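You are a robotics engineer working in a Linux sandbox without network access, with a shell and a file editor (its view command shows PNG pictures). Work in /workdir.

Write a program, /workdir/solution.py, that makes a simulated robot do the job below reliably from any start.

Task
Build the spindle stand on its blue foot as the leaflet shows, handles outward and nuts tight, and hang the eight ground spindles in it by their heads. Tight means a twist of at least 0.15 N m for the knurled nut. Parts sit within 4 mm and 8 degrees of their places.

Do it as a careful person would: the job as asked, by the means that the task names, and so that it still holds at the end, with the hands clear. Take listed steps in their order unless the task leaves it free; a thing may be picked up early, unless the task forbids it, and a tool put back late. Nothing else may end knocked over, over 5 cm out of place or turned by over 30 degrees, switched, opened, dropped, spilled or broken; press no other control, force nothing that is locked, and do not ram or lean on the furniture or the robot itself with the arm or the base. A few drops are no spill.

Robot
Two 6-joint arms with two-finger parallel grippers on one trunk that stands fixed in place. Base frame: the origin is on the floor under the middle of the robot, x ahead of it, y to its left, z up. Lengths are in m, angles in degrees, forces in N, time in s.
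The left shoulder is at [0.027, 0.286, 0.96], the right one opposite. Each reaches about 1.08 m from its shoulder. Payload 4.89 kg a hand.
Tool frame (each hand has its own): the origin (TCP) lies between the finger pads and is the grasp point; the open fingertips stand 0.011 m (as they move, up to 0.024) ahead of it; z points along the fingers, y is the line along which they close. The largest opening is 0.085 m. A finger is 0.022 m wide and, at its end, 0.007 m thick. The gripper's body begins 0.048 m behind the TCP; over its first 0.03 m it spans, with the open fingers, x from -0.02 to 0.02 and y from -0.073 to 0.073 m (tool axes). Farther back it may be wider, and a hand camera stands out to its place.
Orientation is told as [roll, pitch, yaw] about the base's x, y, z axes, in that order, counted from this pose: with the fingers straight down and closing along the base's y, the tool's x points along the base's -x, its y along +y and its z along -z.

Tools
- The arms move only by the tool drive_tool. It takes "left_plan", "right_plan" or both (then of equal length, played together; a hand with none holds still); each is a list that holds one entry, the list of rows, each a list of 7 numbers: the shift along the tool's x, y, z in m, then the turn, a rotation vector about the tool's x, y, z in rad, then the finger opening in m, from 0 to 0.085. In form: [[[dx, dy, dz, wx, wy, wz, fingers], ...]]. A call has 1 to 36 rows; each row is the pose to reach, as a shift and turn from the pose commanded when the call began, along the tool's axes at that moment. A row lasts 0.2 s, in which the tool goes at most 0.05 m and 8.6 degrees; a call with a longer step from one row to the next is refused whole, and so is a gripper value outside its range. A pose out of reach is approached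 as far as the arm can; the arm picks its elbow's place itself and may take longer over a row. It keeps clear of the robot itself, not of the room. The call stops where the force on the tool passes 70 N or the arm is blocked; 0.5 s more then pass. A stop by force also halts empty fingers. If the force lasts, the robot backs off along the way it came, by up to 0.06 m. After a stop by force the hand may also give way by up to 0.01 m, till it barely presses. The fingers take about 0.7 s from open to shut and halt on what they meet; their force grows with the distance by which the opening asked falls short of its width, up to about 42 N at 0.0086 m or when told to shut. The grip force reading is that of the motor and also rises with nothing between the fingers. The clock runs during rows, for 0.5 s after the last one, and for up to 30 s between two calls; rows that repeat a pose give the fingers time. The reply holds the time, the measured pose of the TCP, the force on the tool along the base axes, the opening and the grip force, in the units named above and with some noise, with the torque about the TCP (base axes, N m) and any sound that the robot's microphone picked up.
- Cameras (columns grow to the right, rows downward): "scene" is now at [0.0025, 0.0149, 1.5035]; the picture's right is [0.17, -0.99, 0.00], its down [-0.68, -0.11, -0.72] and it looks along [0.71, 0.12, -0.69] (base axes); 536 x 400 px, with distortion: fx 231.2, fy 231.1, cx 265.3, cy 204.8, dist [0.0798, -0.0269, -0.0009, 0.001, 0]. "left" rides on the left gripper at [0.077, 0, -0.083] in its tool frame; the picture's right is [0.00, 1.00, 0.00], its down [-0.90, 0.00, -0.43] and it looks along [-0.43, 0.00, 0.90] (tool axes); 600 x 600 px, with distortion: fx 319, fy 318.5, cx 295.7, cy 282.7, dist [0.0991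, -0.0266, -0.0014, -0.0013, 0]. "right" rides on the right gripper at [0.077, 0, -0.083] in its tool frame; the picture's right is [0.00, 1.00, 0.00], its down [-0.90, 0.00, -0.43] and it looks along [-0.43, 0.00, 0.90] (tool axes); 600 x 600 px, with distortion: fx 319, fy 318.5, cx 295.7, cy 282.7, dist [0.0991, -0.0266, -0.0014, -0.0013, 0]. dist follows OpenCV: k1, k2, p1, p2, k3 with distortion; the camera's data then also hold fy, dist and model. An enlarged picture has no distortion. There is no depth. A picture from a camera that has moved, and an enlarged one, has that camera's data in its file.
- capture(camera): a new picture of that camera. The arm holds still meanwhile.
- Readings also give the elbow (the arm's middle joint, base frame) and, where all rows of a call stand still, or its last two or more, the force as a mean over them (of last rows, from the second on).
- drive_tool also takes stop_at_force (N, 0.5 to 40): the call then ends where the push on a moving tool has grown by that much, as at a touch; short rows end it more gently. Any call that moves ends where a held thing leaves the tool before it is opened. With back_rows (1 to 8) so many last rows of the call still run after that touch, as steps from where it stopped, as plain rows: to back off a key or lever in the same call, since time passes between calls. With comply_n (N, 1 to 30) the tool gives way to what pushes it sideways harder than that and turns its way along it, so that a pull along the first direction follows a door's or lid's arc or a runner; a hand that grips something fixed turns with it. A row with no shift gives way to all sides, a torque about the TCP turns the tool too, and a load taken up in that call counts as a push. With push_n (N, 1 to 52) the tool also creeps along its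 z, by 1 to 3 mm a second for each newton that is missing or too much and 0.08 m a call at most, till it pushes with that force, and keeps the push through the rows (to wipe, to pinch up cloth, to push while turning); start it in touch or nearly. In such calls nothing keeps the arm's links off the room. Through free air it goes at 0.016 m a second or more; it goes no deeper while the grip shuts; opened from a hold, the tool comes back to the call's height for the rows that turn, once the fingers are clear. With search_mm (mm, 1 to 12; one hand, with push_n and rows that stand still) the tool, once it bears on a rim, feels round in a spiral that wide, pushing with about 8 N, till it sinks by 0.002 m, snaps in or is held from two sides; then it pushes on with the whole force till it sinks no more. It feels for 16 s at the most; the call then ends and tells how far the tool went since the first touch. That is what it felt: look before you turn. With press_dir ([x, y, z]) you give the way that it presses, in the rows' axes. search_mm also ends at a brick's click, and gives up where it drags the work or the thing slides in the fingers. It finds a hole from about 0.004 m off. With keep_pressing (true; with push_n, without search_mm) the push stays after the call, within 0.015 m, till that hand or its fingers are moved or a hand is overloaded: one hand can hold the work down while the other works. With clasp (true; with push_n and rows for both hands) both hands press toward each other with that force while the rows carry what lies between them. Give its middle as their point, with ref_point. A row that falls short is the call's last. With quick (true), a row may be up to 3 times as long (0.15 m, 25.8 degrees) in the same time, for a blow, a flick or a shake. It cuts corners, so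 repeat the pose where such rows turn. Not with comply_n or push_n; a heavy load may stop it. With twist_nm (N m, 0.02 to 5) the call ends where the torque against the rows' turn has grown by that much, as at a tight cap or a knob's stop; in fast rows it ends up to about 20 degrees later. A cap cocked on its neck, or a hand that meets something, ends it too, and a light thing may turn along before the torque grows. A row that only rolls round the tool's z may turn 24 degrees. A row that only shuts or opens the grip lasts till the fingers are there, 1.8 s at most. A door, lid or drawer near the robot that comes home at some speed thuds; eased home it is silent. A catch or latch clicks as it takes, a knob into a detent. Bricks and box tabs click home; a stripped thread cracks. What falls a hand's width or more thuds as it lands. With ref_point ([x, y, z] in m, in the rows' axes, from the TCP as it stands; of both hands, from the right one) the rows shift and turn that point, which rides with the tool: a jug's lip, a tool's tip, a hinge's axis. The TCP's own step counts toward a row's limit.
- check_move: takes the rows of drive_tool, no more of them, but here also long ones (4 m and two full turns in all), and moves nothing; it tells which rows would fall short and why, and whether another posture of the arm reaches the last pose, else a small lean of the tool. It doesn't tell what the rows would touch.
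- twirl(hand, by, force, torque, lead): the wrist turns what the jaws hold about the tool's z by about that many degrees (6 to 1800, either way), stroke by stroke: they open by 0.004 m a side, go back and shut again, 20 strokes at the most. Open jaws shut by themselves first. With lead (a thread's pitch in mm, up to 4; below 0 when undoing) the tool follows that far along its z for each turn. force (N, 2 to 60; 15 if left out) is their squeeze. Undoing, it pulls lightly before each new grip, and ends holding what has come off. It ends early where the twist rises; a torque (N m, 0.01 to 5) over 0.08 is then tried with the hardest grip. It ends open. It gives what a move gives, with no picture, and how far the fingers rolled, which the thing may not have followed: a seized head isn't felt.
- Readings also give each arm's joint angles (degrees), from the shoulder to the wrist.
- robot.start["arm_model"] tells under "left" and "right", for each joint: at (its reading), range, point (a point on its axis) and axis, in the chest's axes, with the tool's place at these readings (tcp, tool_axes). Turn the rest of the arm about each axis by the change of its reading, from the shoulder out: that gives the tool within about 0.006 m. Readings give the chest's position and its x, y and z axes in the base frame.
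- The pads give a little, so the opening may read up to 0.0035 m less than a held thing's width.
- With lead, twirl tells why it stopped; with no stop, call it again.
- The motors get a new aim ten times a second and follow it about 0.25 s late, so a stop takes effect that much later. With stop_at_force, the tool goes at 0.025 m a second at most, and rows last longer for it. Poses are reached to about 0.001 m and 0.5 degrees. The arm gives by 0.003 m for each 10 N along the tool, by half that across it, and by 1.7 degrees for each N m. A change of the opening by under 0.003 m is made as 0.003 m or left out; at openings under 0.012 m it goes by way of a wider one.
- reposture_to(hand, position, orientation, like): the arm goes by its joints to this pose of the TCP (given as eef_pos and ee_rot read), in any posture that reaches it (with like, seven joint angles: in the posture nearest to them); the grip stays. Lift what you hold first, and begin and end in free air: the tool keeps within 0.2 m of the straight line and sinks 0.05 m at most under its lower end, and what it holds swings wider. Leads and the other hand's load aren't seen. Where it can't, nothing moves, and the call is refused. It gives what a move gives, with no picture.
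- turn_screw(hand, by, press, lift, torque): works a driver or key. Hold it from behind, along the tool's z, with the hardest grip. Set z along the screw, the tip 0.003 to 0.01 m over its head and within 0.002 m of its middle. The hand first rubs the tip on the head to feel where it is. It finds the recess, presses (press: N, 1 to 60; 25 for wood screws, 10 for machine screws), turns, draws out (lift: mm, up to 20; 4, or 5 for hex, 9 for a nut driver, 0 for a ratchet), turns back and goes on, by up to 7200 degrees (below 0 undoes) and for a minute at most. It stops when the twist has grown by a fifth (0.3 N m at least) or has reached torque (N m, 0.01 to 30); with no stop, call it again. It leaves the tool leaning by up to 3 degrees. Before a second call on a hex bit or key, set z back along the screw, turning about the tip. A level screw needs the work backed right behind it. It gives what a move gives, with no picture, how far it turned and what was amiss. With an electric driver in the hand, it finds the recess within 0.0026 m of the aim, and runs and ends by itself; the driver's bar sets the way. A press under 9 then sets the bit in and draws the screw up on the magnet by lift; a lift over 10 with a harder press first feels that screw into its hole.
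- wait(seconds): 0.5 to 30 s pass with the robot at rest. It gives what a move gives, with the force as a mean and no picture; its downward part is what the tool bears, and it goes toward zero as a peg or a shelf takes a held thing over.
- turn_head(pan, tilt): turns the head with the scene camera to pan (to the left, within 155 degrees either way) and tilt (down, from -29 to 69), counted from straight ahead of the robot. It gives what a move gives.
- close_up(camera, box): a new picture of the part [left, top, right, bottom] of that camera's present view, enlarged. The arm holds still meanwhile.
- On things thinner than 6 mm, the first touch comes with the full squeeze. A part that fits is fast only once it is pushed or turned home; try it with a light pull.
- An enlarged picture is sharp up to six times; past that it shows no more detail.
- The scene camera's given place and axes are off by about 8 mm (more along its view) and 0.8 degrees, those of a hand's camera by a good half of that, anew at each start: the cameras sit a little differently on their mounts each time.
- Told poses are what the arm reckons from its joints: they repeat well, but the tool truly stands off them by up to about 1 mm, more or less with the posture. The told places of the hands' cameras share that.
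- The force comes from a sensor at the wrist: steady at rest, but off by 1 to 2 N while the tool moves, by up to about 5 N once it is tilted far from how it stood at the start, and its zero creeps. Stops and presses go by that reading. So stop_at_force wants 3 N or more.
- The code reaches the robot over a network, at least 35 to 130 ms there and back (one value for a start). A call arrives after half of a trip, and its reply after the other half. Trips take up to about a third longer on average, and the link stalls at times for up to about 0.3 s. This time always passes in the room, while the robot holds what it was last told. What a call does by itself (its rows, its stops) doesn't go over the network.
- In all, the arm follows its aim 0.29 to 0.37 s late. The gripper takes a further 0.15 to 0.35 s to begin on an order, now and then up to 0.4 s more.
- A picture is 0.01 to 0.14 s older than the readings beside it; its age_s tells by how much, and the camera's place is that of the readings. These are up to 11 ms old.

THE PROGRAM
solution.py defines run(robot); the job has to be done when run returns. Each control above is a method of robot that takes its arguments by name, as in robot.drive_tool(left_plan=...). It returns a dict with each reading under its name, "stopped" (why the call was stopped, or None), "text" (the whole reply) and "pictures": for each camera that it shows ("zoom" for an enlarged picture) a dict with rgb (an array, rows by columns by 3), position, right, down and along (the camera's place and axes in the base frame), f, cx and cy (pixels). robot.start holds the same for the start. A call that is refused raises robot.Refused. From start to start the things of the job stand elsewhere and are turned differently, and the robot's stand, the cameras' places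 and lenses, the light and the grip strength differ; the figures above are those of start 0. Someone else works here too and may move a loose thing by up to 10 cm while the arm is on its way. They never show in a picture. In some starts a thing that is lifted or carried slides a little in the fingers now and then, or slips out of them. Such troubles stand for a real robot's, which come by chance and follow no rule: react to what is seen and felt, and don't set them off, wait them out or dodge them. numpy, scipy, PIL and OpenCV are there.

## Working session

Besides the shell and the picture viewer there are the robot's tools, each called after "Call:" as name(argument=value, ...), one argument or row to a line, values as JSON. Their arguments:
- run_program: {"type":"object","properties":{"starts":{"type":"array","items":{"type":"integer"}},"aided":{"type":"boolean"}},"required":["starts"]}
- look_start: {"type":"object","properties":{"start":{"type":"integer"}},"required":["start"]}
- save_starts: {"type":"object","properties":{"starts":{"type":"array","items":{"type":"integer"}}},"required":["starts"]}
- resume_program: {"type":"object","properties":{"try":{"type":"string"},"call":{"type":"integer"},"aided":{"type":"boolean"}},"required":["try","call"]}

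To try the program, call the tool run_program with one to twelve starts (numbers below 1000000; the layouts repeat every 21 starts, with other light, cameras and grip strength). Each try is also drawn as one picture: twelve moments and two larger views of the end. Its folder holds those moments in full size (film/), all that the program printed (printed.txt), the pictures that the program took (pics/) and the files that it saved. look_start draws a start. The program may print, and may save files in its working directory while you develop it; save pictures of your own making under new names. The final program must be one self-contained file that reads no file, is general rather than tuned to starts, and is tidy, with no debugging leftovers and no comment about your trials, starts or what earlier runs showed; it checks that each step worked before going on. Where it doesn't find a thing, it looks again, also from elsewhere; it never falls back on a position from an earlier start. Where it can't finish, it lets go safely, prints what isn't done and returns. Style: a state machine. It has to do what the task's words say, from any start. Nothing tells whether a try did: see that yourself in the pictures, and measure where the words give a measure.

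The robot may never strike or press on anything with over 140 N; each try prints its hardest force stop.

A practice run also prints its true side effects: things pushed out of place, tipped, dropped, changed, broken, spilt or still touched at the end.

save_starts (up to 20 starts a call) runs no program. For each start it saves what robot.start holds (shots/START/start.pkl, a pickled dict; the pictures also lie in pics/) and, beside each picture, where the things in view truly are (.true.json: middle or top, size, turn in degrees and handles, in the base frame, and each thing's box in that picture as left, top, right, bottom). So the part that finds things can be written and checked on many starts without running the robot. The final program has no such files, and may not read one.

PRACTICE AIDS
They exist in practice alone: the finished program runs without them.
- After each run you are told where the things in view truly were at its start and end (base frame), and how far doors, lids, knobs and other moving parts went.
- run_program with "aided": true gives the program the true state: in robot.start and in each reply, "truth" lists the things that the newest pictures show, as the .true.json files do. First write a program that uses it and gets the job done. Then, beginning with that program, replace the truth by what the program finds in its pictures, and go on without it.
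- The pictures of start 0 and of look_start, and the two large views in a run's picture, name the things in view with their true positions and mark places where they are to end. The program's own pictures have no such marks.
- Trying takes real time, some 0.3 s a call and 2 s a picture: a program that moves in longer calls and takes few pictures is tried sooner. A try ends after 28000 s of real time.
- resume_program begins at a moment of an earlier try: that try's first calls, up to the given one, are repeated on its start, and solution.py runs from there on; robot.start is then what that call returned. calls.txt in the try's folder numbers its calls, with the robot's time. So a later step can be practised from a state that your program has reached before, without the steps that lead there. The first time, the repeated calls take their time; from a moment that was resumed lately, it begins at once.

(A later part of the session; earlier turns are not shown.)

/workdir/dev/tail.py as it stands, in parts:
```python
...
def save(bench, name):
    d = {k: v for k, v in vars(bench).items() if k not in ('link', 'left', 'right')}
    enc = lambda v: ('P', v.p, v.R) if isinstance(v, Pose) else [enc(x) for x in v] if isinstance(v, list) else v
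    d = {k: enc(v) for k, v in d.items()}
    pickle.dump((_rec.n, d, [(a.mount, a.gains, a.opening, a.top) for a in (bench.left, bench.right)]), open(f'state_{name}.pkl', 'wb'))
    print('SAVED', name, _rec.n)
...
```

View /workdir/runs/047_start354/film.png

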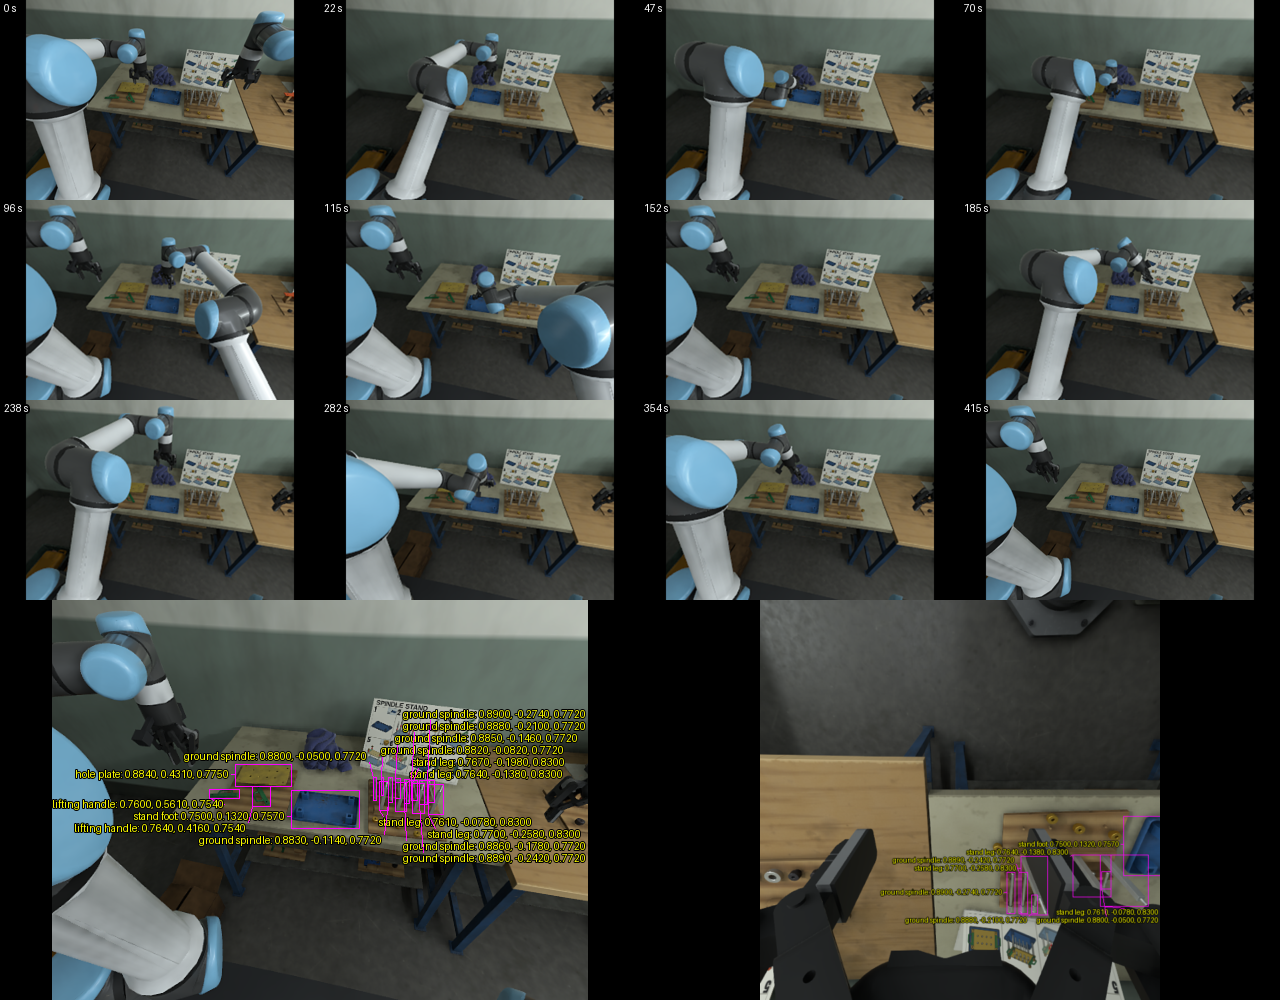

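```bash
cd /workdir && sed -n 78,125p runs/047_start354/calls.txt | tr '\n' ';'; cat dev/off.py; python3 - <<'E'
from PIL import Image
ns=['092_left','096_left','109_left','112_left','115_left','119_left','122_left','135_left']
W=Image.new('RGB',(1600,800))
for i,n in enumerate(ns):
    W.paste(Image.open(f'runs/047_start354/pics/{n}.png').resize((400,400)),(400*(i%4),400*(i//4)))
W.save('pics/m.png')
E
```

```text
78 147.8 s check_move;79 152.0 s drive_tool;80 152.2 s check_move;81 155.4 s drive_tool;82 155.5 s capture;83 155.9 s check_move;84 159.1 s drive_tool;85 159.2 s check_move;86 162.6 s drive_tool;87 162.8 s capture;88 164.2 s check_move;89 166.4 s drive_tool;90 166.5 s capture;91 166.7 s check_move;92 169.5 s drive_tool;93 169.6 s capture;94 170.1 s check_move;95 172.9 s drive_tool;96 173.0 s capture;97 175.0 s check_move;98 178.8 s drive_tool;99 178.9 s capture;100 185.4 s drive_tool;101 185.5 s check_move;102 189.7 s drive_tool;103 189.9 s check_move;104 193.1 s drive_tool;105 193.2 s capture;106 193.5 s check_move;107 196.7 s drive_tool;108 196.9 s check_move;109 200.3 s drive_tool;110 200.4 s capture;111 201.9 s check_move;112 204.1 s drive_tool;113 204.2 s capture;114 204.4 s check_move;115 207.2 s drive_tool;116 207.3 s capture;117 207.7 s check_move;118 210.5 s drive_tool;119 210.6 s capture;120 212.2 s check_move;121 216.0 s drive_tool;122 216.1 s capture;123 222.6 s drive_tool;124 222.8 s check_move;125 226.9 s drive_tool;"""offline helpers: exec the sources, load recorded views"""
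import glob,sys,time
exec(''.join(open(f).read() for f in sorted(glob.glob('/workdir/src/*.py')))+open('/workdir/dev/tail.py').read())
_cache={}
def recs(folder):
    if folder not in _cache: _cache[folder]=records(folder)
    return _cache[folder]
def view(folder,n,mount=np.zeros(6),side=None):
    acc={}
    for k,name,kw,r in recs(folder):
        acc.update(r)
        if k==n and r.get('pictures'):
            side=side or kw.get('camera'); r=with_pics(folder,acc)
            pic=r['pictures'].get('zoom') or r['pictures'][side]
            if side=='scene': v=View(pic)
            else:
                tool=Pose(r[side+'_eef_pos'],Rotation.from_euler('xyz',r[side+'_ee_rot'],degrees=True).as_matrix()@FINGERS_DOWN)
                v=View(pic,mount,1.0,tool,r[side+'_width'])
            v.reply=r; return v
def oldview(f,mount=np.zeros(6),side='left'):
    pic,r,_=pickle.load(open(f'/workdir/runs/{f}.pkl','rb'))
    tool=Pose(r[side+'_eef_pos'],Rotation.from_euler('xyz',r[side+'_ee_rot'],degrees=True).as_matrix()@FINGERS_DOWN)
    return View(pic,mount,1.0,tool,r[side+'_width'])
def draw(v,items=(),k=1,mask=False,gain=1.3,label=None):
    im=np.clip(v.image*gain,0,255).astype(np.uint8)
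    if mask: im[cv2.morphologyEx(v.clear,cv2.MORPH_GRADIENT,np.ones((2,2),np.uint8))>0]=(0,255,255)
    im=cv2.resize(im,None,fx=k,fy=k,interpolation=cv2.INTER_CUBIC)
    for j,it in enumerate(items):
        P=seen_from(v,it[0],it[1]).placed(it[1]).points if isinstance(it,tuple) else np.reshape(it,(-1,3))
        for u in np.clip(v.project(P),-1e3,1e4): cv2.circle(im,(int(round(((u[0]+.5)*k-.5)*16)),int(round(((u[1]+.5)*k-.5)*16))),16,[(255,0,0),(0,255,0),(255,0,255)][j%3],-1,cv2.LINE_AA,4)
    im=np.ascontiguousarray(im[::-1,::-1])
    if label: cv2.putText(im,str(label),(4,16),0,0.5,(255,255,255),1)
    return im
def show(ims,nc=3,S=None):
    S=S or max(max(i.shape[:2]) for i in ims); a=[]
    for im in ims:
        if im.ndim==2: im=np.dstack([im]*3)
        im=np.clip(im,0,255).astype(np.uint8); k=S/max(im.shape[:2])
        if k!=1: im=cv2.resize(im,None,fx=k,fy=k,interpolation=cv2.INTER_AREA if k<1 else cv2.INTER_CUBIC)
        c=np.zeros((S,S,3),np.uint8); c[:im.shape[0],:im.shape[1]]=im[:S,:S]; a.append(c)
    while len(a)%nc: a.append(np.zeros((S,S,3),np.uint8))
    cv2.imwrite('/workdir/pics/m.png',np.vstack([np.hstack(a[i:i+nc]) for i in range(0,len(a),nc)])[:,:,::-1])
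M0=np.r_[np.array([-2.8112,3.3612,-6.7835])/1000,np.radians([0.3903,0.1759,0.4389])]
def crop(v,items,point,half=30,k=6,gain=1.5):
    im=draw(v,items,k=k,gain=gain); u=v.project(point); x,y=(im.shape[1]-u[0]*k,im.shape[0]-u[1]*k)
    return im[max(0,int(y-half*k)):int(y+half*k),max(0,int(x-half*k)):int(x+half*k)]
def calls(folder,a,b,side='left'):
    for k,name,kw,r in recs(folder):
        if a<=k<=b:
            pl=[len(v[0]) for n,v in kw.items() if n.endswith('_plan')]
            sd=[n[:-5] for n in kw if n.endswith('_plan')]; sd=sd[0] if sd else side
            o={n:v for n,v in kw.items() if not n.endswith('_plan')}
            print(k,name,sd if pl else '',pl or '',o or '',*([r['clock'],r[sd+'_eef_pos'],r[sd+'_ee_rot'],'F',r[sd+'_force'],'w',r[sd+'_width'],r[sd+'_joint angles']] if sd+'_eef_pos' in r else []),extra(r)[:160] if name!='close_up' else '')
def truths(folder,a,b,word=''):
    for k,name,kw,r in recs(folder):
        if a<=k<=b and r.get('truth') and r.get('pictures'):
            print(k,[(t['name'].split()[-1],t['centre'],t['yaw'],t['tilt']) for t in r['truth'] if word in t['name']])
class FakeRobot:
    Refused=Exception
    def __init__(s,folder): s.start=with_pics(folder,recs(folder)[0][3])
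def job_at(folder,n):
    b=Bench(FakeRobot(folder)); job=Job(b); load_state(job,folder,n)
    for k,name,kw,r in recs(folder):
        if k<=n and name!='refused': b.link.readings.update({a:v for a,v in r.items() if a!='pictures'})
    return job
def seen(folder,n):
    """the view of call n with the calibration known then"""
    b=job_at(folder,n).bench; side=[kw['camera'] for k,name,kw,r in recs(folder) if k==n and 'camera' in kw][0]; a=getattr(b,side)
    v=view(folder,n,a.mount); v.image*=a.gains; return v
```

View /workdir/pics/m.png

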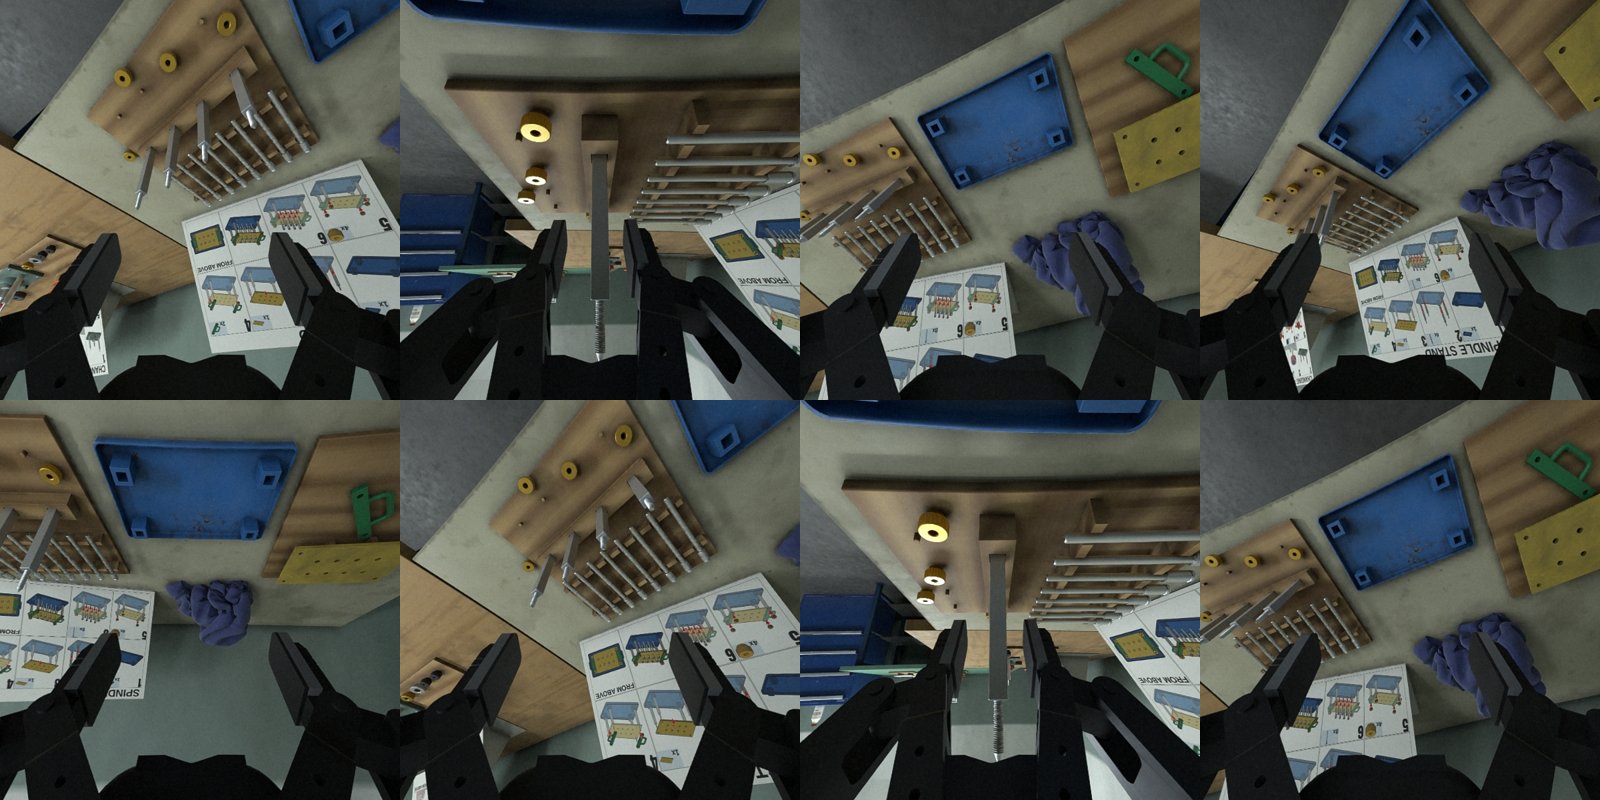

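```bash
cd /workdir && cat src/20_view.py | sed -n 1,330p; grep -n "def leg_shape" -A12 src/*.py; grep -n "def bar_outline" -A16 src/*.py
```

```text
# ---------------------------------------------------------------- pictures


class View:
    """A picture with its camera's geometry; `mount` corrects its told pose and `gains` its colours."""

    def __init__(self, picture, mount=np.zeros(6), gains=1.0, tool=None, width=None):
        self.image = (picture["rgb"] * gains).astype(np.float32)
        axes = np.column_stack([picture[name] for name in ("right", "down", "along")])
        self.told = Pose(picture["position"], Rotation.from_matrix(axes).as_matrix())
        self.f, self.fy = picture["f"], picture.get("fy", picture["f"])
        self.cx, self.cy = picture["cx"], picture["cy"]
        self.dist = np.array(picture.get("dist", np.zeros(5)), float)
        self.tool, self.width = tool, width
        self.correct(mount)
        self.clear = np.ones(self.image.shape[:2], np.uint8)
        for piece in gripper_pieces(width) if tool else []:
            self.hide(tool(piece))

    def correct(self, mount, shift=0.0):
        self.pose = (self.told @ Pose(mount[:3], rotation(mount[3:]))).shifted(shift)

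    def project(self, points):
        d = (np.asarray(points) - self.pose.p) @ self.pose.R
        depth = np.maximum(d[..., 2], 1e-3)
        x, y = d[..., 0] / depth, d[..., 1] / depth
        k1, k2, p1, p2, k3 = self.dist
        r = np.minimum(x * x + y * y, 2.0)
        gain = 1 + r * (k1 + r * (k2 + r * k3))
        return np.stack([self.cx + self.f * (x * gain + 2 * p1 * x * y + p2 * (r + 2 * x * x)),
                         self.cy + self.fy * (y * gain + p1 * (r + 2 * y * y) + 2 * p2 * x * y)], -1)

    def ray(self, pixel):
        matrix = np.array([[self.f, 0, self.cx], [0, self.fy, self.cy], [0, 0, 1]])
        flat = cv2.undistortPointsIter(np.array(pixel, float).reshape(-1, 1, 2), matrix, self.dist,
                                       None, None, (3, 30, 1e-9)).reshape(-1, 2)
        return (np.c_[flat, np.ones(len(flat))] @ self.pose.R.T).reshape(np.shape(pixel)[:-1] + (3,))

    def at_height(self, pixel, z):
        ray = self.ray(pixel)
        return self.pose.p + ray * (z - self.pose.p[2]) / ray[..., 2:]

    def pixels_per_metre(self, point):
        return self.f / max((point - self.pose.p) @ self.pose.R[:, 2], 0.03)

    def covered(self, points):
        """The part of the picture that the convex body with these corners covers."""
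        pixels = np.clip(self.project(points), -2e4, 2e4).astype(np.int32)
        return cv2.fillConvexPoly(np.zeros_like(self.clear), cv2.convexHull(pixels), 1) > 0

    def hide(self, points):
        self.clear = self.clear * ~self.covered(points)

    def shows(self, pixels):
        return sample(self.clear, pixels, cv2.INTER_NEAREST) > 0

    def smooth(self, sigma):
        return cv2.GaussianBlur(self.image, (0, 0), max(float(sigma), 0.6))


def gripper_pieces(width):
    """Corner points of convex pieces that enclose the gripper, in the tool's frame."""
    lead, half = fingertip_lead(width), width / 2

    def slab(outline, depth):
        return np.array([[x, y, z] for y, z in outline for x in (-depth, depth)])

    pieces = [slab([(y, z) for y in (-0.043, 0.043) for z in (-0.06, -0.085)], 0.033)]
    for side in (np.array([1, 1, 1]), np.array([1, -1, 1])):
        pad = [(half - 0.0003, lead + 0.001), (half + 0.009, lead + 0.001),
               (half - 0.0003, lead - 0.039), (half + 0.012, lead - 0.039)]
        back = [(half + 0.004, lead - 0.025), (half + 0.016, lead - 0.025), (half + 0.004, lead - 0.05),
                (half + 0.033, lead - 0.046), (half + 0.031, lead - 0.058)]
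        link = [(half + 0.001, lead - 0.039), (half + 0.014, lead - 0.037), (0.005, -0.07), (0.02, -0.08)]
        knuckle = [(half + 0.03, lead - 0.044), (half + 0.01, lead - 0.05), (0.069, -0.07), (0.03, -0.085)]
        pieces += [slab(outline, depth) * side for outline, depth in
                   ((pad, 0.012), (back, 0.012), (link, 0.021), (knuckle, 0.012))]
    return pieces


def sample(image, pixels, how=cv2.INTER_LINEAR):
    """The image's values at an array of pixels; 0 outside."""
    flat = np.reshape(pixels, (-1, 2)).astype(np.float32)
    padded = np.vstack([flat, np.zeros((-len(flat) % 1024, 2), np.float32)]).reshape(-1, 1024, 2)
    values = cv2.remap(image, padded, None, how, borderMode=cv2.BORDER_CONSTANT)
    return values.reshape((-1,) + image.shape[2:])[:len(flat)].reshape(np.shape(pixels)[:-1] + image.shape[2:])


# ---------------------------------------------------------------- fitting edges


class Edges:
    """Points on a part's edges, each with the edge's direction and a direction across it.

    `sign` is 1 where the picture grows brighter in the across direction, 0 where any change counts.
    """

    def __init__(self, points, along, across, sign=0):
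        self.points = np.reshape(points, (-1, 3))
        self.along = np.broadcast_to(along, self.points.shape)
        self.across = np.broadcast_to(across, self.points.shape)
        self.sign = np.broadcast_to(sign, len(self.points))

    def __getitem__(self, keep):
        return Edges(self.points[keep], self.along[keep], self.across[keep], self.sign[keep])

    def placed(self, pose):
        return Edges(pose(self.points), self.along @ pose.R.T, self.across @ pose.R.T, self.sign)


def joined(parts):
    return Edges(*(np.concatenate([getattr(part, name) for part in parts])
                   for name in ("points", "along", "across", "sign")))


def segment(a, b, across, count, sign=0):
    a, b = np.array(a, float), np.array(b, float)
    share = (np.arange(count)[:, None] + 1.0) / (count + 1)
    return Edges(a + (b - a) * share, unit(b - a), unit(across), sign)


def rectangle(centre, half_x, half_y, count, sign=0):
    sides = [(X * half_x, Y * half_y), (-X * half_x, Y * half_y), (Y * half_y, X * half_x), (-Y * half_y, X * half_x)]
    return joined([segment(centre + out - run, centre + out + run, out, count, sign) for out, run in sides])


def circle(centre, radius, count, sign=0):
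    angles = np.arange(count) * 2 * np.pi / count
    out = np.c_[np.cos(angles), np.sin(angles), np.zeros(count)]
    return Edges(centre + radius * out, np.cross(Z, out), out, sign)


def rod_outline(eye, radius, low, high, count, centre=(0, 0, 0)):
    """The two sides of a cylinder along z, as seen from `eye`."""
    towards = level(eye - centre)
    forward = min(radius / max(norm(towards), 1e-6), 0.9)
    sides = [forward * unit(towards) + side * np.sqrt(1 - forward ** 2) * np.cross(Z, unit(towards))
             for side in (-1, 1)]
    return joined([segment(centre + radius * out + low * Z, centre + radius * out + high * Z, out, count)
                   for out in sides])


def bar_outline(eye, half, low, high, count):
    """The two outer edges of a square bar along z, as seen from `eye`."""
    corners = half * np.array([[1, 1, 0], [1, -1, 0], [-1, 1, 0], [-1, -1, 0]])
    aside = np.cross(Z, unit(level(eye)))
    bearing = unit(corners - level(eye)) @ aside
    return joined([segment(corners[k] + low * Z, corners[k] + high * Z, out, count)
                   for k, out in ((bearing.argmax(), aside), (bearing.argmin(), -aside))])


def contrast(before, after, sign, brightness):
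    """The change of colour across edges, as a share of the brightness there."""
    change = (after - before) / (brightness + 12.0)
    return np.where(sign == 0, np.sqrt((change ** 2).mean(-1)), change.mean(-1) * sign)


class Trace:
    """The edges that a picture shows within `reach` of the places where a model expects them."""

    def __init__(self, view, edges, reach, choices):
        self.view = view
        self.pixels = view.project(edges.points)
        along = unit(view.project(edges.points + 1e-4 * edges.along) - self.pixels)
        self.normal = along[:, ::-1] * [-1, 1]
        outward = view.project(edges.points + 1e-4 * edges.across) - self.pixels
        self.normal *= np.where((outward * self.normal).sum(1) < 0, -1, 1)[:, None]
        self.scale = view.pixels_per_metre(edges.points.mean(0))
        span = max(reach * self.scale, 1.5)
        step = max(0.5, span / 14)
        offsets = step * np.arange(-np.ceil(span / step) - 5, np.ceil(span / step) + 6)
        across = self.pixels[:, None] + self.normal[:, None] * offsets[:, None]
        image = view.smooth(0.6 * step)
        profile = np.mean([sample(image, across + k * max(1, step) * along[:, None]) for k in range(-2, 3)], 0)
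        profile = gaussian_filter1d(profile, 1.0, axis=1)
        strength = contrast(profile[:, 2:-6], profile[:, 6:-2], edges.sign[:, None], profile.mean((1, 2), keepdims=True))
        left, middle, right = strength[:, :-2], strength[:, 1:-1], strength[:, 2:]
        peak = (middle >= left) & (middle > right) & (middle > 0.03) & view.shows(across[:, 5:-5])
        peak &= middle > 0.25 * (middle * peak).max(1, keepdims=True)
        fine = offsets[5:-5] + step * 0.5 * (left - right) / np.minimum(left - 2 * middle + right, -1e-9)
        best = np.argsort(-middle * peak, axis=1)[:, :choices]
        self.found = np.where(np.take_along_axis(peak, best, 1), np.take_along_axis(fine, best, 1), np.inf)
        self.visible = view.shows(across[:, [3, len(offsets) // 2, -4]]).sum(1) >= 2

    def misses(self, points):
        """For each model point, the distance (m) to the nearest edge found for it; inf for none."""
        moved = ((self.view.project(points) - self.pixels) * self.normal).sum(1)
        gaps = moved[:, None] - self.found
        return gaps[np.arange(len(gaps)), np.abs(gaps).argmin(1)] / self.scale


def robust_solve(misses, x, spread):
    """Least squares that shrugs off outliers; `spread` is how far each unknown may be from 0."""
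    x, free = x.copy(), np.nonzero(spread)[0]
    for _ in range(5):
        r = misses(x)
        use = np.isfinite(r)
        if use.sum() < 6:
            break
        r = r[use]
        nudges = np.eye(len(x))[free] * spread * 1e-4
        J = np.clip(np.column_stack([(misses(x + nudge)[use] - r) / 1e-4 for nudge in nudges]), -1, 1)
        sigma = max(1.5 * np.median(np.abs(r)), 5e-5)
        weight = 1 / (1 + (r / (2 * sigma)) ** 2) ** 2 / (3 * sigma) ** 2
        curvature = J.T @ (J * weight[:, None]) + np.eye(len(free))
        x[free] -= spread[free] * np.linalg.solve(curvature, J.T @ (weight * r) + x[free] / spread[free])
    return x


def leeway(x=0.0, y=0.0, z=0.0, roll=0.0, pitch=0.0, yaw=0.0):
    """How far a pose may be off, along and about its own axes."""
    return np.r_[x, y, z, np.radians([roll, pitch, yaw])]


def displaced(pose, x):
    return pose @ Pose(x[:3], rotation(x[3:6]))


def seen_from(view, shape, pose):
    return shape(pose.inverse()(view.pose.p))


def agreement(views, shape, pose, within=0.0005):
    """The share of a shape's visible edge points that the pictures bear out."""
    hits = total = count = 0
    for view in views:
        edges = seen_from(view, shape, pose).placed(pose)
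        trace = Trace(view, edges, 2 * within, 3)
        near = np.abs(trace.misses(edges.points)) < max(within, 0.7 / trace.scale)
        hits, total, count = hits + (near & trace.visible).sum(), total + trace.visible.sum(), count + len(near)
    return hits / max(total, 0.3 * count)


def refine(views, shape, pose, spread, reaches=(0.002, 0.0012, 0.0008)):
    """Fit a shape's edges to the pictures, starting from a pose that is off by about `spread`."""
    x = np.zeros(6)
    for stage, reach in enumerate(reaches):
        now = displaced(pose, x)
        models = [seen_from(view, shape, now) for view in views]
        traces = [Trace(view, model.placed(now), reach, 3 if stage else 1) for view, model in zip(views, models)]
        x = robust_solve(lambda x: np.concatenate([trace.misses(displaced(pose, x)(model.points))
                                                   for trace, model in zip(traces, models)]), x, spread)
    return displaced(pose, x)


def scan(views, shape, pose, reach, turn=0.0, depth=0.0, step=0.0015, axes=(X, Y, Z)):
    """The best place for a shape on a grid: shifted along two of its axes, turned about the third
    and moved by up to `depth` along the first view's line of sight."""
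    def grid(limit, pitch):
        return np.arange(-round(limit / pitch), round(limit / pitch) + 1) * pitch

    first, second, third = (pose.R @ axis for axis in axes)
    runs = [grid(limit, step) for limit in np.broadcast_to(reach, 2)]
    shifts = (runs[0][:, None, None] * first + runs[1][None, :, None] * second).reshape(-1, 3)
    models = [seen_from(view, shape, pose) for view in views]
    images = [view.smooth(0.45 * step * view.pixels_per_metre(pose.p)) for view in views]
    arm = max(np.linalg.norm(np.cross(models[0].points, axes[2]), axis=1).max(), step)
    best = (-1.0, pose)
    for angle, nearer in product(grid(np.radians(turn), step / arm), grid(depth, 3 * step)):
        trial, score = pose.turned(third * angle).shifted(nearer * unit(views[0].pose.p - pose.p)), 0.0
        for view, model, image in zip(views, models, images):
            edges = model.placed(trial)
            places = edges.points + shifts[:, None]
            before, after = (view.project(places + k * 0.7 * step * edges.across) for k in (-1, 1))
            a, b = sample(image, before), sample(image, after)
            strength = np.clip(contrast(a, b, edges.sign, (a + b).mean(-1, keepdims=True) / 2), 0, 0.35)
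            score = score + np.where(view.shows(before) & view.shows(after), strength, 0.04).mean(1)
        if score.max() > best[0]:
            best = (score.max(), trial.shifted(shifts[score.argmax()]))
    return best[1]


# ---------------------------------------------------------------- fitting outlines


def all_directions(count):
    """Directions spread evenly over the sphere, from straight up to straight down."""
    height = 1 - (2 * np.arange(count) + 1) / count
    turn = np.arange(count) * np.pi * (3 - np.sqrt(5))
    return np.c_[np.sqrt(1 - height ** 2)[:, None] * np.c_[np.cos(turn), np.sin(turn)], height]


def touching_planes(view, patch):
    """The planes through the camera that touch a patch of its picture all round, each as a normal and an offset."""
    rays = unit(view.ray(cv2.convexHull(np.argwhere(patch)[:, ::-1].astype(np.float32))[:, 0]))
    sight = unit(rays.mean(0))
    flat = rays / (rays @ sight)[:, None] - sight
    first = unit(np.cross(sight, view.pose.R[:, 0]))
    outward = np.array([about(sight, angle) @ first for angle in range(0, 360, 12)])
    normals = unit(outward - (flat @ outward.T).max(0)[:, None] * sight)
    return np.c_[normals, normals @ view.pose.p]


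def fit_between(planes, reaches, tolerance):
    """For each attitude of a body, given as its reach along each plane's normal: its best place and the misfit."""
    normals, aims = planes[:, :3], planes[:, 3] - reaches
    weights = np.ones_like(aims)
    for _ in range(6):
        middles = np.linalg.solve(np.einsum("kn,ni,nj->kij", weights, normals, normals, optimize=True),
                                  ((weights * aims) @ normals)[..., None])[..., 0]
        misses = middles @ normals.T - aims
        weights = 1 / (1 + (misses / tolerance) ** 2)
    return middles, np.minimum(np.abs(misses), 2.5 * tolerance).mean(1)


def fit_patches(views, patches, corners):
    """The pose, z not downward, at which a body with these corners fills a patch in each picture; or None."""
    outlines = [touching_planes(view, patch) for view, patch in zip(views, patches) if patch is not None]
    if len(outlines) < 2:
        return None
    planes = np.vstack(outlines)
    ups = Rotation.from_rotvec([swing(Z, up) for up in all_directions(400)[:200]]).as_matrix()
    trials = (ups[:, None] @ np.array([about(Z, yaw) for yaw in range(0, 360, 8)])).reshape(-1, 3, 3)
    chance = np.random.default_rng(0)
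    for spread in (5, 3, 2, 1, 0.5, 0.3):
        reaches = np.max([trials @ corner @ planes[:, :3].T for corner in corners], axis=0)
        middles, misfits = fit_between(planes, reaches, 0.0006 * max(spread, 1.5))
        best = Pose(middles[misfits.argmin()], trials[misfits.argmin()])
        nudges = Rotation.from_rotvec(np.radians(spread) * chance.normal(size=(60, 3))).as_matrix()
        trials = (nudges[:, None] @ trials[np.argsort(misfits)[:8]]).reshape(-1, 3, 3)
    return best


# ---------------------------------------------------------------- colours and maps


def tints(rgb):
    """Red and blue against green (logarithms), and the brightness."""
    rgb = rgb.astype(np.float32) + 4
src/40_parts.py:60:def leg_shape(eye):
src/40_parts.py-61-    """A leg's upper part; its frame lies at its lower end, z toward the stud."""
src/40_parts.py-62-    return joined([bar_outline(eye, 0.0058, 0.035, LEG_BAR, 16), rectangle(LEG_BAR * Z, 0.0058, 0.0058, 3),
src/40_parts.py-63-                   rod_outline(eye, 0.003, LEG_BAR + 0.004, LEG_LENGTH - 0.004, 5)])
src/40_parts.py-64-
src/40_parts.py-65-
src/40_parts.py-66-def spindle_shape(eye):
src/40_parts.py-67-    """A spindle's frame lies at its tip, z toward the head."""
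src/40_parts.py-68-    return joined([rod_outline(eye, 0.004, 0.003, SHANK - 0.003, 16),
src/40_parts.py-69-                   rod_outline(eye, 0.006, SHANK + 0.002, SPINDLE_LENGTH - 0.002, 6),
src/40_parts.py-70-                   end_outline(eye, 0.003, 0.0, -1), end_outline(eye, 0.0055, SPINDLE_LENGTH, 1)])
src/40_parts.py-71-
src/40_parts.py-72-
src/20_view.py:144:def bar_outline(eye, half, low, high, count):
src/20_view.py-145-    """The two outer edges of a square bar along z, as seen from `eye`."""
src/20_view.py-146-    corners = half * np.array([[1, 1, 0], [1, -1, 0], [-1, 1, 0], [-1, -1, 0]])
src/20_view.py-147-    aside = np.cross(Z, unit(level(eye)))
src/20_view.py-148-    bearing = unit(corners - level(eye)) @ aside
src/20_view.py-149-    return joined([segment(corners[k] + low * Z, corners[k] + high * Z, out, count)
src/20_view.py-150-                   for k, out in ((bearing.argmax(), aside), (bearing.argmin(), -aside))])
src/20_view.py-151-
src/20_view.py-152-
src/20_view.py-153-def contrast(before, after, sign, brightness):
src/20_view.py-154-    """The change of colour across edges, as a share of the brightness there."""
src/20_view.py-155-    change = (after - before) / (brightness + 12.0)
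src/20_view.py-156-    return np.where(sign == 0, np.sqrt((change ** 2).mean(-1)), change.mean(-1) * sign)
src/20_view.py-157-
src/20_view.py-158-
src/20_view.py-159-class Trace:
src/20_view.py-160-    """The edges that a picture shows within `reach` of the places where a model expects them."""
```

```bash
cd /workdir && cat dev/tail.py; cat dev/all.py; cat runs/047_start354/pics/096_left.json; grep -n "no longer where it was\|share <\|share >" src/*.py
```

```text
# ======== development only
import pickle, os, time as _time
np.set_printoptions(precision=4, suppress=True, linewidth=200)
Arm.force = property(lambda s: s.reading("force"))
class Recorder:
    def __init__(s, robot):
        s._r = robot; s.start = robot.start; s.Refused = robot.Refused; s.n = 0; s.log = []
        s._save('start', {}, robot.start)
    def _save(s, name, kw, r):
        r = dict(r); pics = {}
        for k, p in r.get('pictures', {}).items():
            p = dict(p); f = f'i{s.n:04d}_{k}.png'; cv2.imwrite(f, p['rgb'][:, :, ::-1]); p['rgb'] = f; pics[k] = p
        r['pictures'] = pics
        with open('rec.pkl', 'ab') as f: pickle.dump((s.n, name, kw, r), f)
    def __getattr__(s, name):
        def f(**kw):
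            try: r = getattr(s._r, name)(**kw)
            except s.Refused as e:
                with open('rec.pkl', 'ab') as g: pickle.dump((s.n, 'refused', kw, {'text': str(e)}), g)
                raise
            s.n += 1; s._save(name, kw, r)
            x = extra(r)
            if x and x != 'every row is in reach' and name not in ('close_up', 'twirl') and (not x.startswith('stopped in row') or '|' in x): print(f'   [{s.n} {name}]', x[:400])
            return r
        return f
def extra(r):
    skip = ('stops so far', 'left_', 'right_', 'clock', 'chest', 'head', 'left joints', 'right joints', 'pictures', 'truth', 'taken')
    return ' | '.join(l for l in r['text'].split('\n') if l and not l.startswith(skip))
def info(a, tag=''):
    l = a.link.readings; d = a.side
    print(f"{tag:12s}#{a.link.robot.n} t={l['clock']} p={l[d+'_eef_pos']} r={l[d+'_ee_rot']} F={l[d+'_force']} T={l[d+'_wrist_torque']} w={l[d+'_width']} g={l[d+'_gripper_force']}", 'STOP' if l['stopped'] else '')
def truth(link, name):
    return [(t['centre'], t['yaw'], t['tilt']) for t in link.readings.get('truth') or [] if name in t['name']]
def records(folder):
    out = []
    with open(f'/workdir/runs/{folder}/rec.pkl', 'rb') as f:
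        while True:
            try: out.append(pickle.load(f))
            except EOFError: return out
def with_pics(folder, r):
    r = dict(r); r['pictures'] = {k: dict(p, rgb=cv2.imread(f'/workdir/runs/{folder}/' + p['rgb'])[:, :, ::-1].copy()) for k, p in r['pictures'].items()}
    return r
class Resumed:
    def __init__(s, robot, folder):
        s._r = robot; s.now = robot.start; s.start = with_pics(folder, records(folder)[0][3]); s.Refused = robot.Refused
    def __getattr__(s, n): return getattr(s._r, n)
def resumed(robot, folder, n):
    r = Resumed(robot, folder); rec = Recorder(r); rec.n = n; link = Link(rec); link.readings.update(r.now)
    return link
_rec = None
import builtins as _b
_LOG = None if os.getcwd() == '/workdir' else 'log.txt'
def print(*a, **k):
    if _LOG is None: return _b.print(*a)
    with open(_LOG, 'a') as f: _b.print(*a, file=f)
    if a and isinstance(a[0], str) and (a[0].split(':')[0] in State.__members__ or a[0].startswith('Not done') or 'left the tool' in str(a[-1])): _b.print(f'#{_rec.n}', ' '.join(map(str, a))[:110])
def note(*a):
    print(f'#{_rec.n if _rec else 0}', *[round(x, 4) if isinstance(x, float) else x for x in a])
def begin(robot):
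    global _rec
    _rec = Recorder(robot); return Bench(_rec)
def save(bench, name):
    d = {k: v for k, v in vars(bench).items() if k not in ('link', 'left', 'right')}
    enc = lambda v: ('P', v.p, v.R) if isinstance(v, Pose) else [enc(x) for x in v] if isinstance(v, list) else v
    d = {k: enc(v) for k, v in d.items()}
    pickle.dump((_rec.n, d, [(a.mount, a.gains, a.opening, a.top) for a in (bench.left, bench.right)]), open(f'state_{name}.pkl', 'wb'))
    print('SAVED', name, _rec.n)
def restore(robot, folder, name):
    global _rec
    n, d, arms = pickle.load(open(f'/workdir/runs/{folder}/state_{name}.pkl', 'rb'))
    r = Resumed(robot, folder); _rec = Recorder(r); _rec.n = n; b = Bench(_rec); b.link.readings.update(r.now)
    dec = lambda v: Pose(v[1], v[2]) if isinstance(v, tuple) and len(v) == 3 and isinstance(v[0], str) else [dec(x) for x in v] if isinstance(v, list) else v
    for k, v in d.items():
        if k != 'top': setattr(b, k, dec(v))
    for a, s in zip((b.left, b.right), arms): a.mount, a.gains, a.opening, a.top = (*s, 0.74)[:4]
    return b
def _enc(v): return ('P', v.p, v.R) if isinstance(v, Pose) else ('S', v.name) if isinstance(v, State) else [_enc(x) for x in v] if isinstance(v, list) else v
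def _dec(v):
    if isinstance(v, tuple) and len(v) and isinstance(v[0], str): return Pose(v[1], v[2]) if v[0] == 'P' else State[{'FIND_NUT':'FIND_NUTS'}.get(v[1],v[1])]
    return [_dec(x) for x in v] if isinstance(v, list) else v
_t0 = _time.time()
def checkpoint(job):
    b = job.bench
    d = dict(job={k: _enc(v) for k, v in vars(job).items() if k not in ('bench','turner')}, extra=[(_enc(a.last_grasp), a.load, _enc(a.failed_grasps)) for a in (b.left, b.right)], 
             bench={k: _enc(v) for k, v in vars(b).items() if k not in ('link', 'left', 'right')},
             arms=[(a.mount, a.gains, a.opening, a.top) for a in (b.left, b.right)])
    with open('states.pkl', 'ab') as f: pickle.dump((_rec.n, d), f)
    print(f"== #{_rec.n} {job.state.name} t={b.link.readings['clock']:.0f} real={_time.time()-_t0:.0f} cpu={_time.process_time():.0f}", flush=True)
def states(folder):
    out = []
    with open(f'/workdir/runs/{folder}/states.pkl', 'rb') as f:
        while True:
            try: out.append(pickle.load(f))
            except EOFError: return out
def load_state(job, folder, n):
    d = [d for k, d in states(folder) if k <= n][-1]; b = job.bench
    for k, v in d['job'].items(): setattr(job, k, _dec(v))
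    for k, v in d['bench'].items(): setattr(b, k, _dec(v))
    for a, s in zip((b.left, b.right), d['arms']): a.mount, a.gains, a.opening, a.top = s
    for a, s in zip((b.left, b.right), d.get('extra', [])): a.last_grasp, a.load, a.failed_grasps = _dec(s[0]), s[1], _dec(s[2])
    if 'failures' not in d['job']: job.failures = [job.failed] * job.setbacks
def resume_job(robot, folder, n):
    global _rec
    r = Resumed(robot, folder); _rec = Recorder(r); _rec.n = n; b = Bench(_rec); b.link.readings.update(r.now)
    job = Job(b); load_state(job, folder, n); return job
def run(robot):
    Job(begin(robot)).run()
{"position": [0.7487, 0.0717, 0.8737], "right": [0.9983, 0.0573, -0.0047], "down": [0.0281, -0.4146, 0.9096], "along": [0.0502, -0.9082, -0.4155], "f": 319.0, "cx": 295.7, "cy": 282.7, "fy": 318.5, "dist": [0.0991, -0.0266, -0.0014, -0.0013, 0], "model": "radial", "age_s": 0.043}src/50_bench.py:256:        return pose if share > 0.45 else None
src/50_bench.py:307:        if share < 0.4:
src/50_bench.py:308:            raise Setback("the stand is no longer where it was")
src/50_bench.py:332:        if share > 0.5:
src/50_bench.py:334:        return share > 0.5
src/55_hands.py:13:    if share < 0.5:
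src/55_hands.py:14:        raise Setback(f"the {name} is no longer where it was")
src/60_foot.py:70:    if share < 0.5:
src/60_foot.py:71:        raise Setback("the foot is no longer where it was")
src/62_legs.py:53:        if share > 0.3:
src/62_legs.py:60:        raise Setback("the rack is no longer where it was")
src/62_legs.py:95:    if share < 0.4:
src/62_legs.py:96:        raise Setback("the leg is no longer where it was")
src/62_legs.py:140:    if share < 0.5:
src/62_legs.py:141:        raise Setback("the socket is no longer where it was")
src/62_legs.py:181:    if share < 0.5 or norm(leg.p - place.p) > 0.003:
src/64_plate.py:23:                if share > 0.5:
src/64_plate.py:104:    if share < 0.4:
src/64_plate.py:105:        raise Setback("the plate is no longer where it was")
src/64_plate.py:152:    if share < 0.4:
src/64_plate.py:153:        raise Setback("the plate is no longer where it was")
src/64_plate.py:176:    if share < 0.5:
src/64_plate.py:177:        raise Setback("the stand is no longer where it was")
src/64_plate.py:206:    if share < 0.45 or norm(plate.p - place.p) > 0.004 or plate.tilt > 2:
src/66_handles.py:39:                if share > (0.7 if len(views) == 2 else 0.55):
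src/66_handles.py:83:    if share < 0.4:
src/66_handles.py:84:        raise Setback("the handle is no longer where it was")
src/66_handles.py:126:    if share < 0.4 or norm(handle.p - place.p) > 0.003:
src/68_nuts.py:318:    return nut.p[2] - seat.p[2] if share > 0.55 and is_brass(face).mean() > 0.6 else None
src/70_spindles.py:30:    raise Setback("the rack is no longer where it was")
src/70_spindles.py:73:    if share < 0.7:
src/70_spindles.py:81:    if share < 0.62:
src/70_spindles.py:125:    return share > 0.6 and norm(seen.p - place.p) < 0.0035
src/70_spindles.py:131:    if share < 0.5:
src/70_spindles.py:163:        if share < 0.6:
src/70_spindles.py:164:            raise Setback("the stand is no longer where it was")
src/80_review.py:13:    return plate @ Pose(-PLATE_TOP * Z) if score > 0.5 and share > 0.42 else None
src/80_review.py:34:    return share > 0.55 and norm(pose.p - place.p) < 0.0035
```

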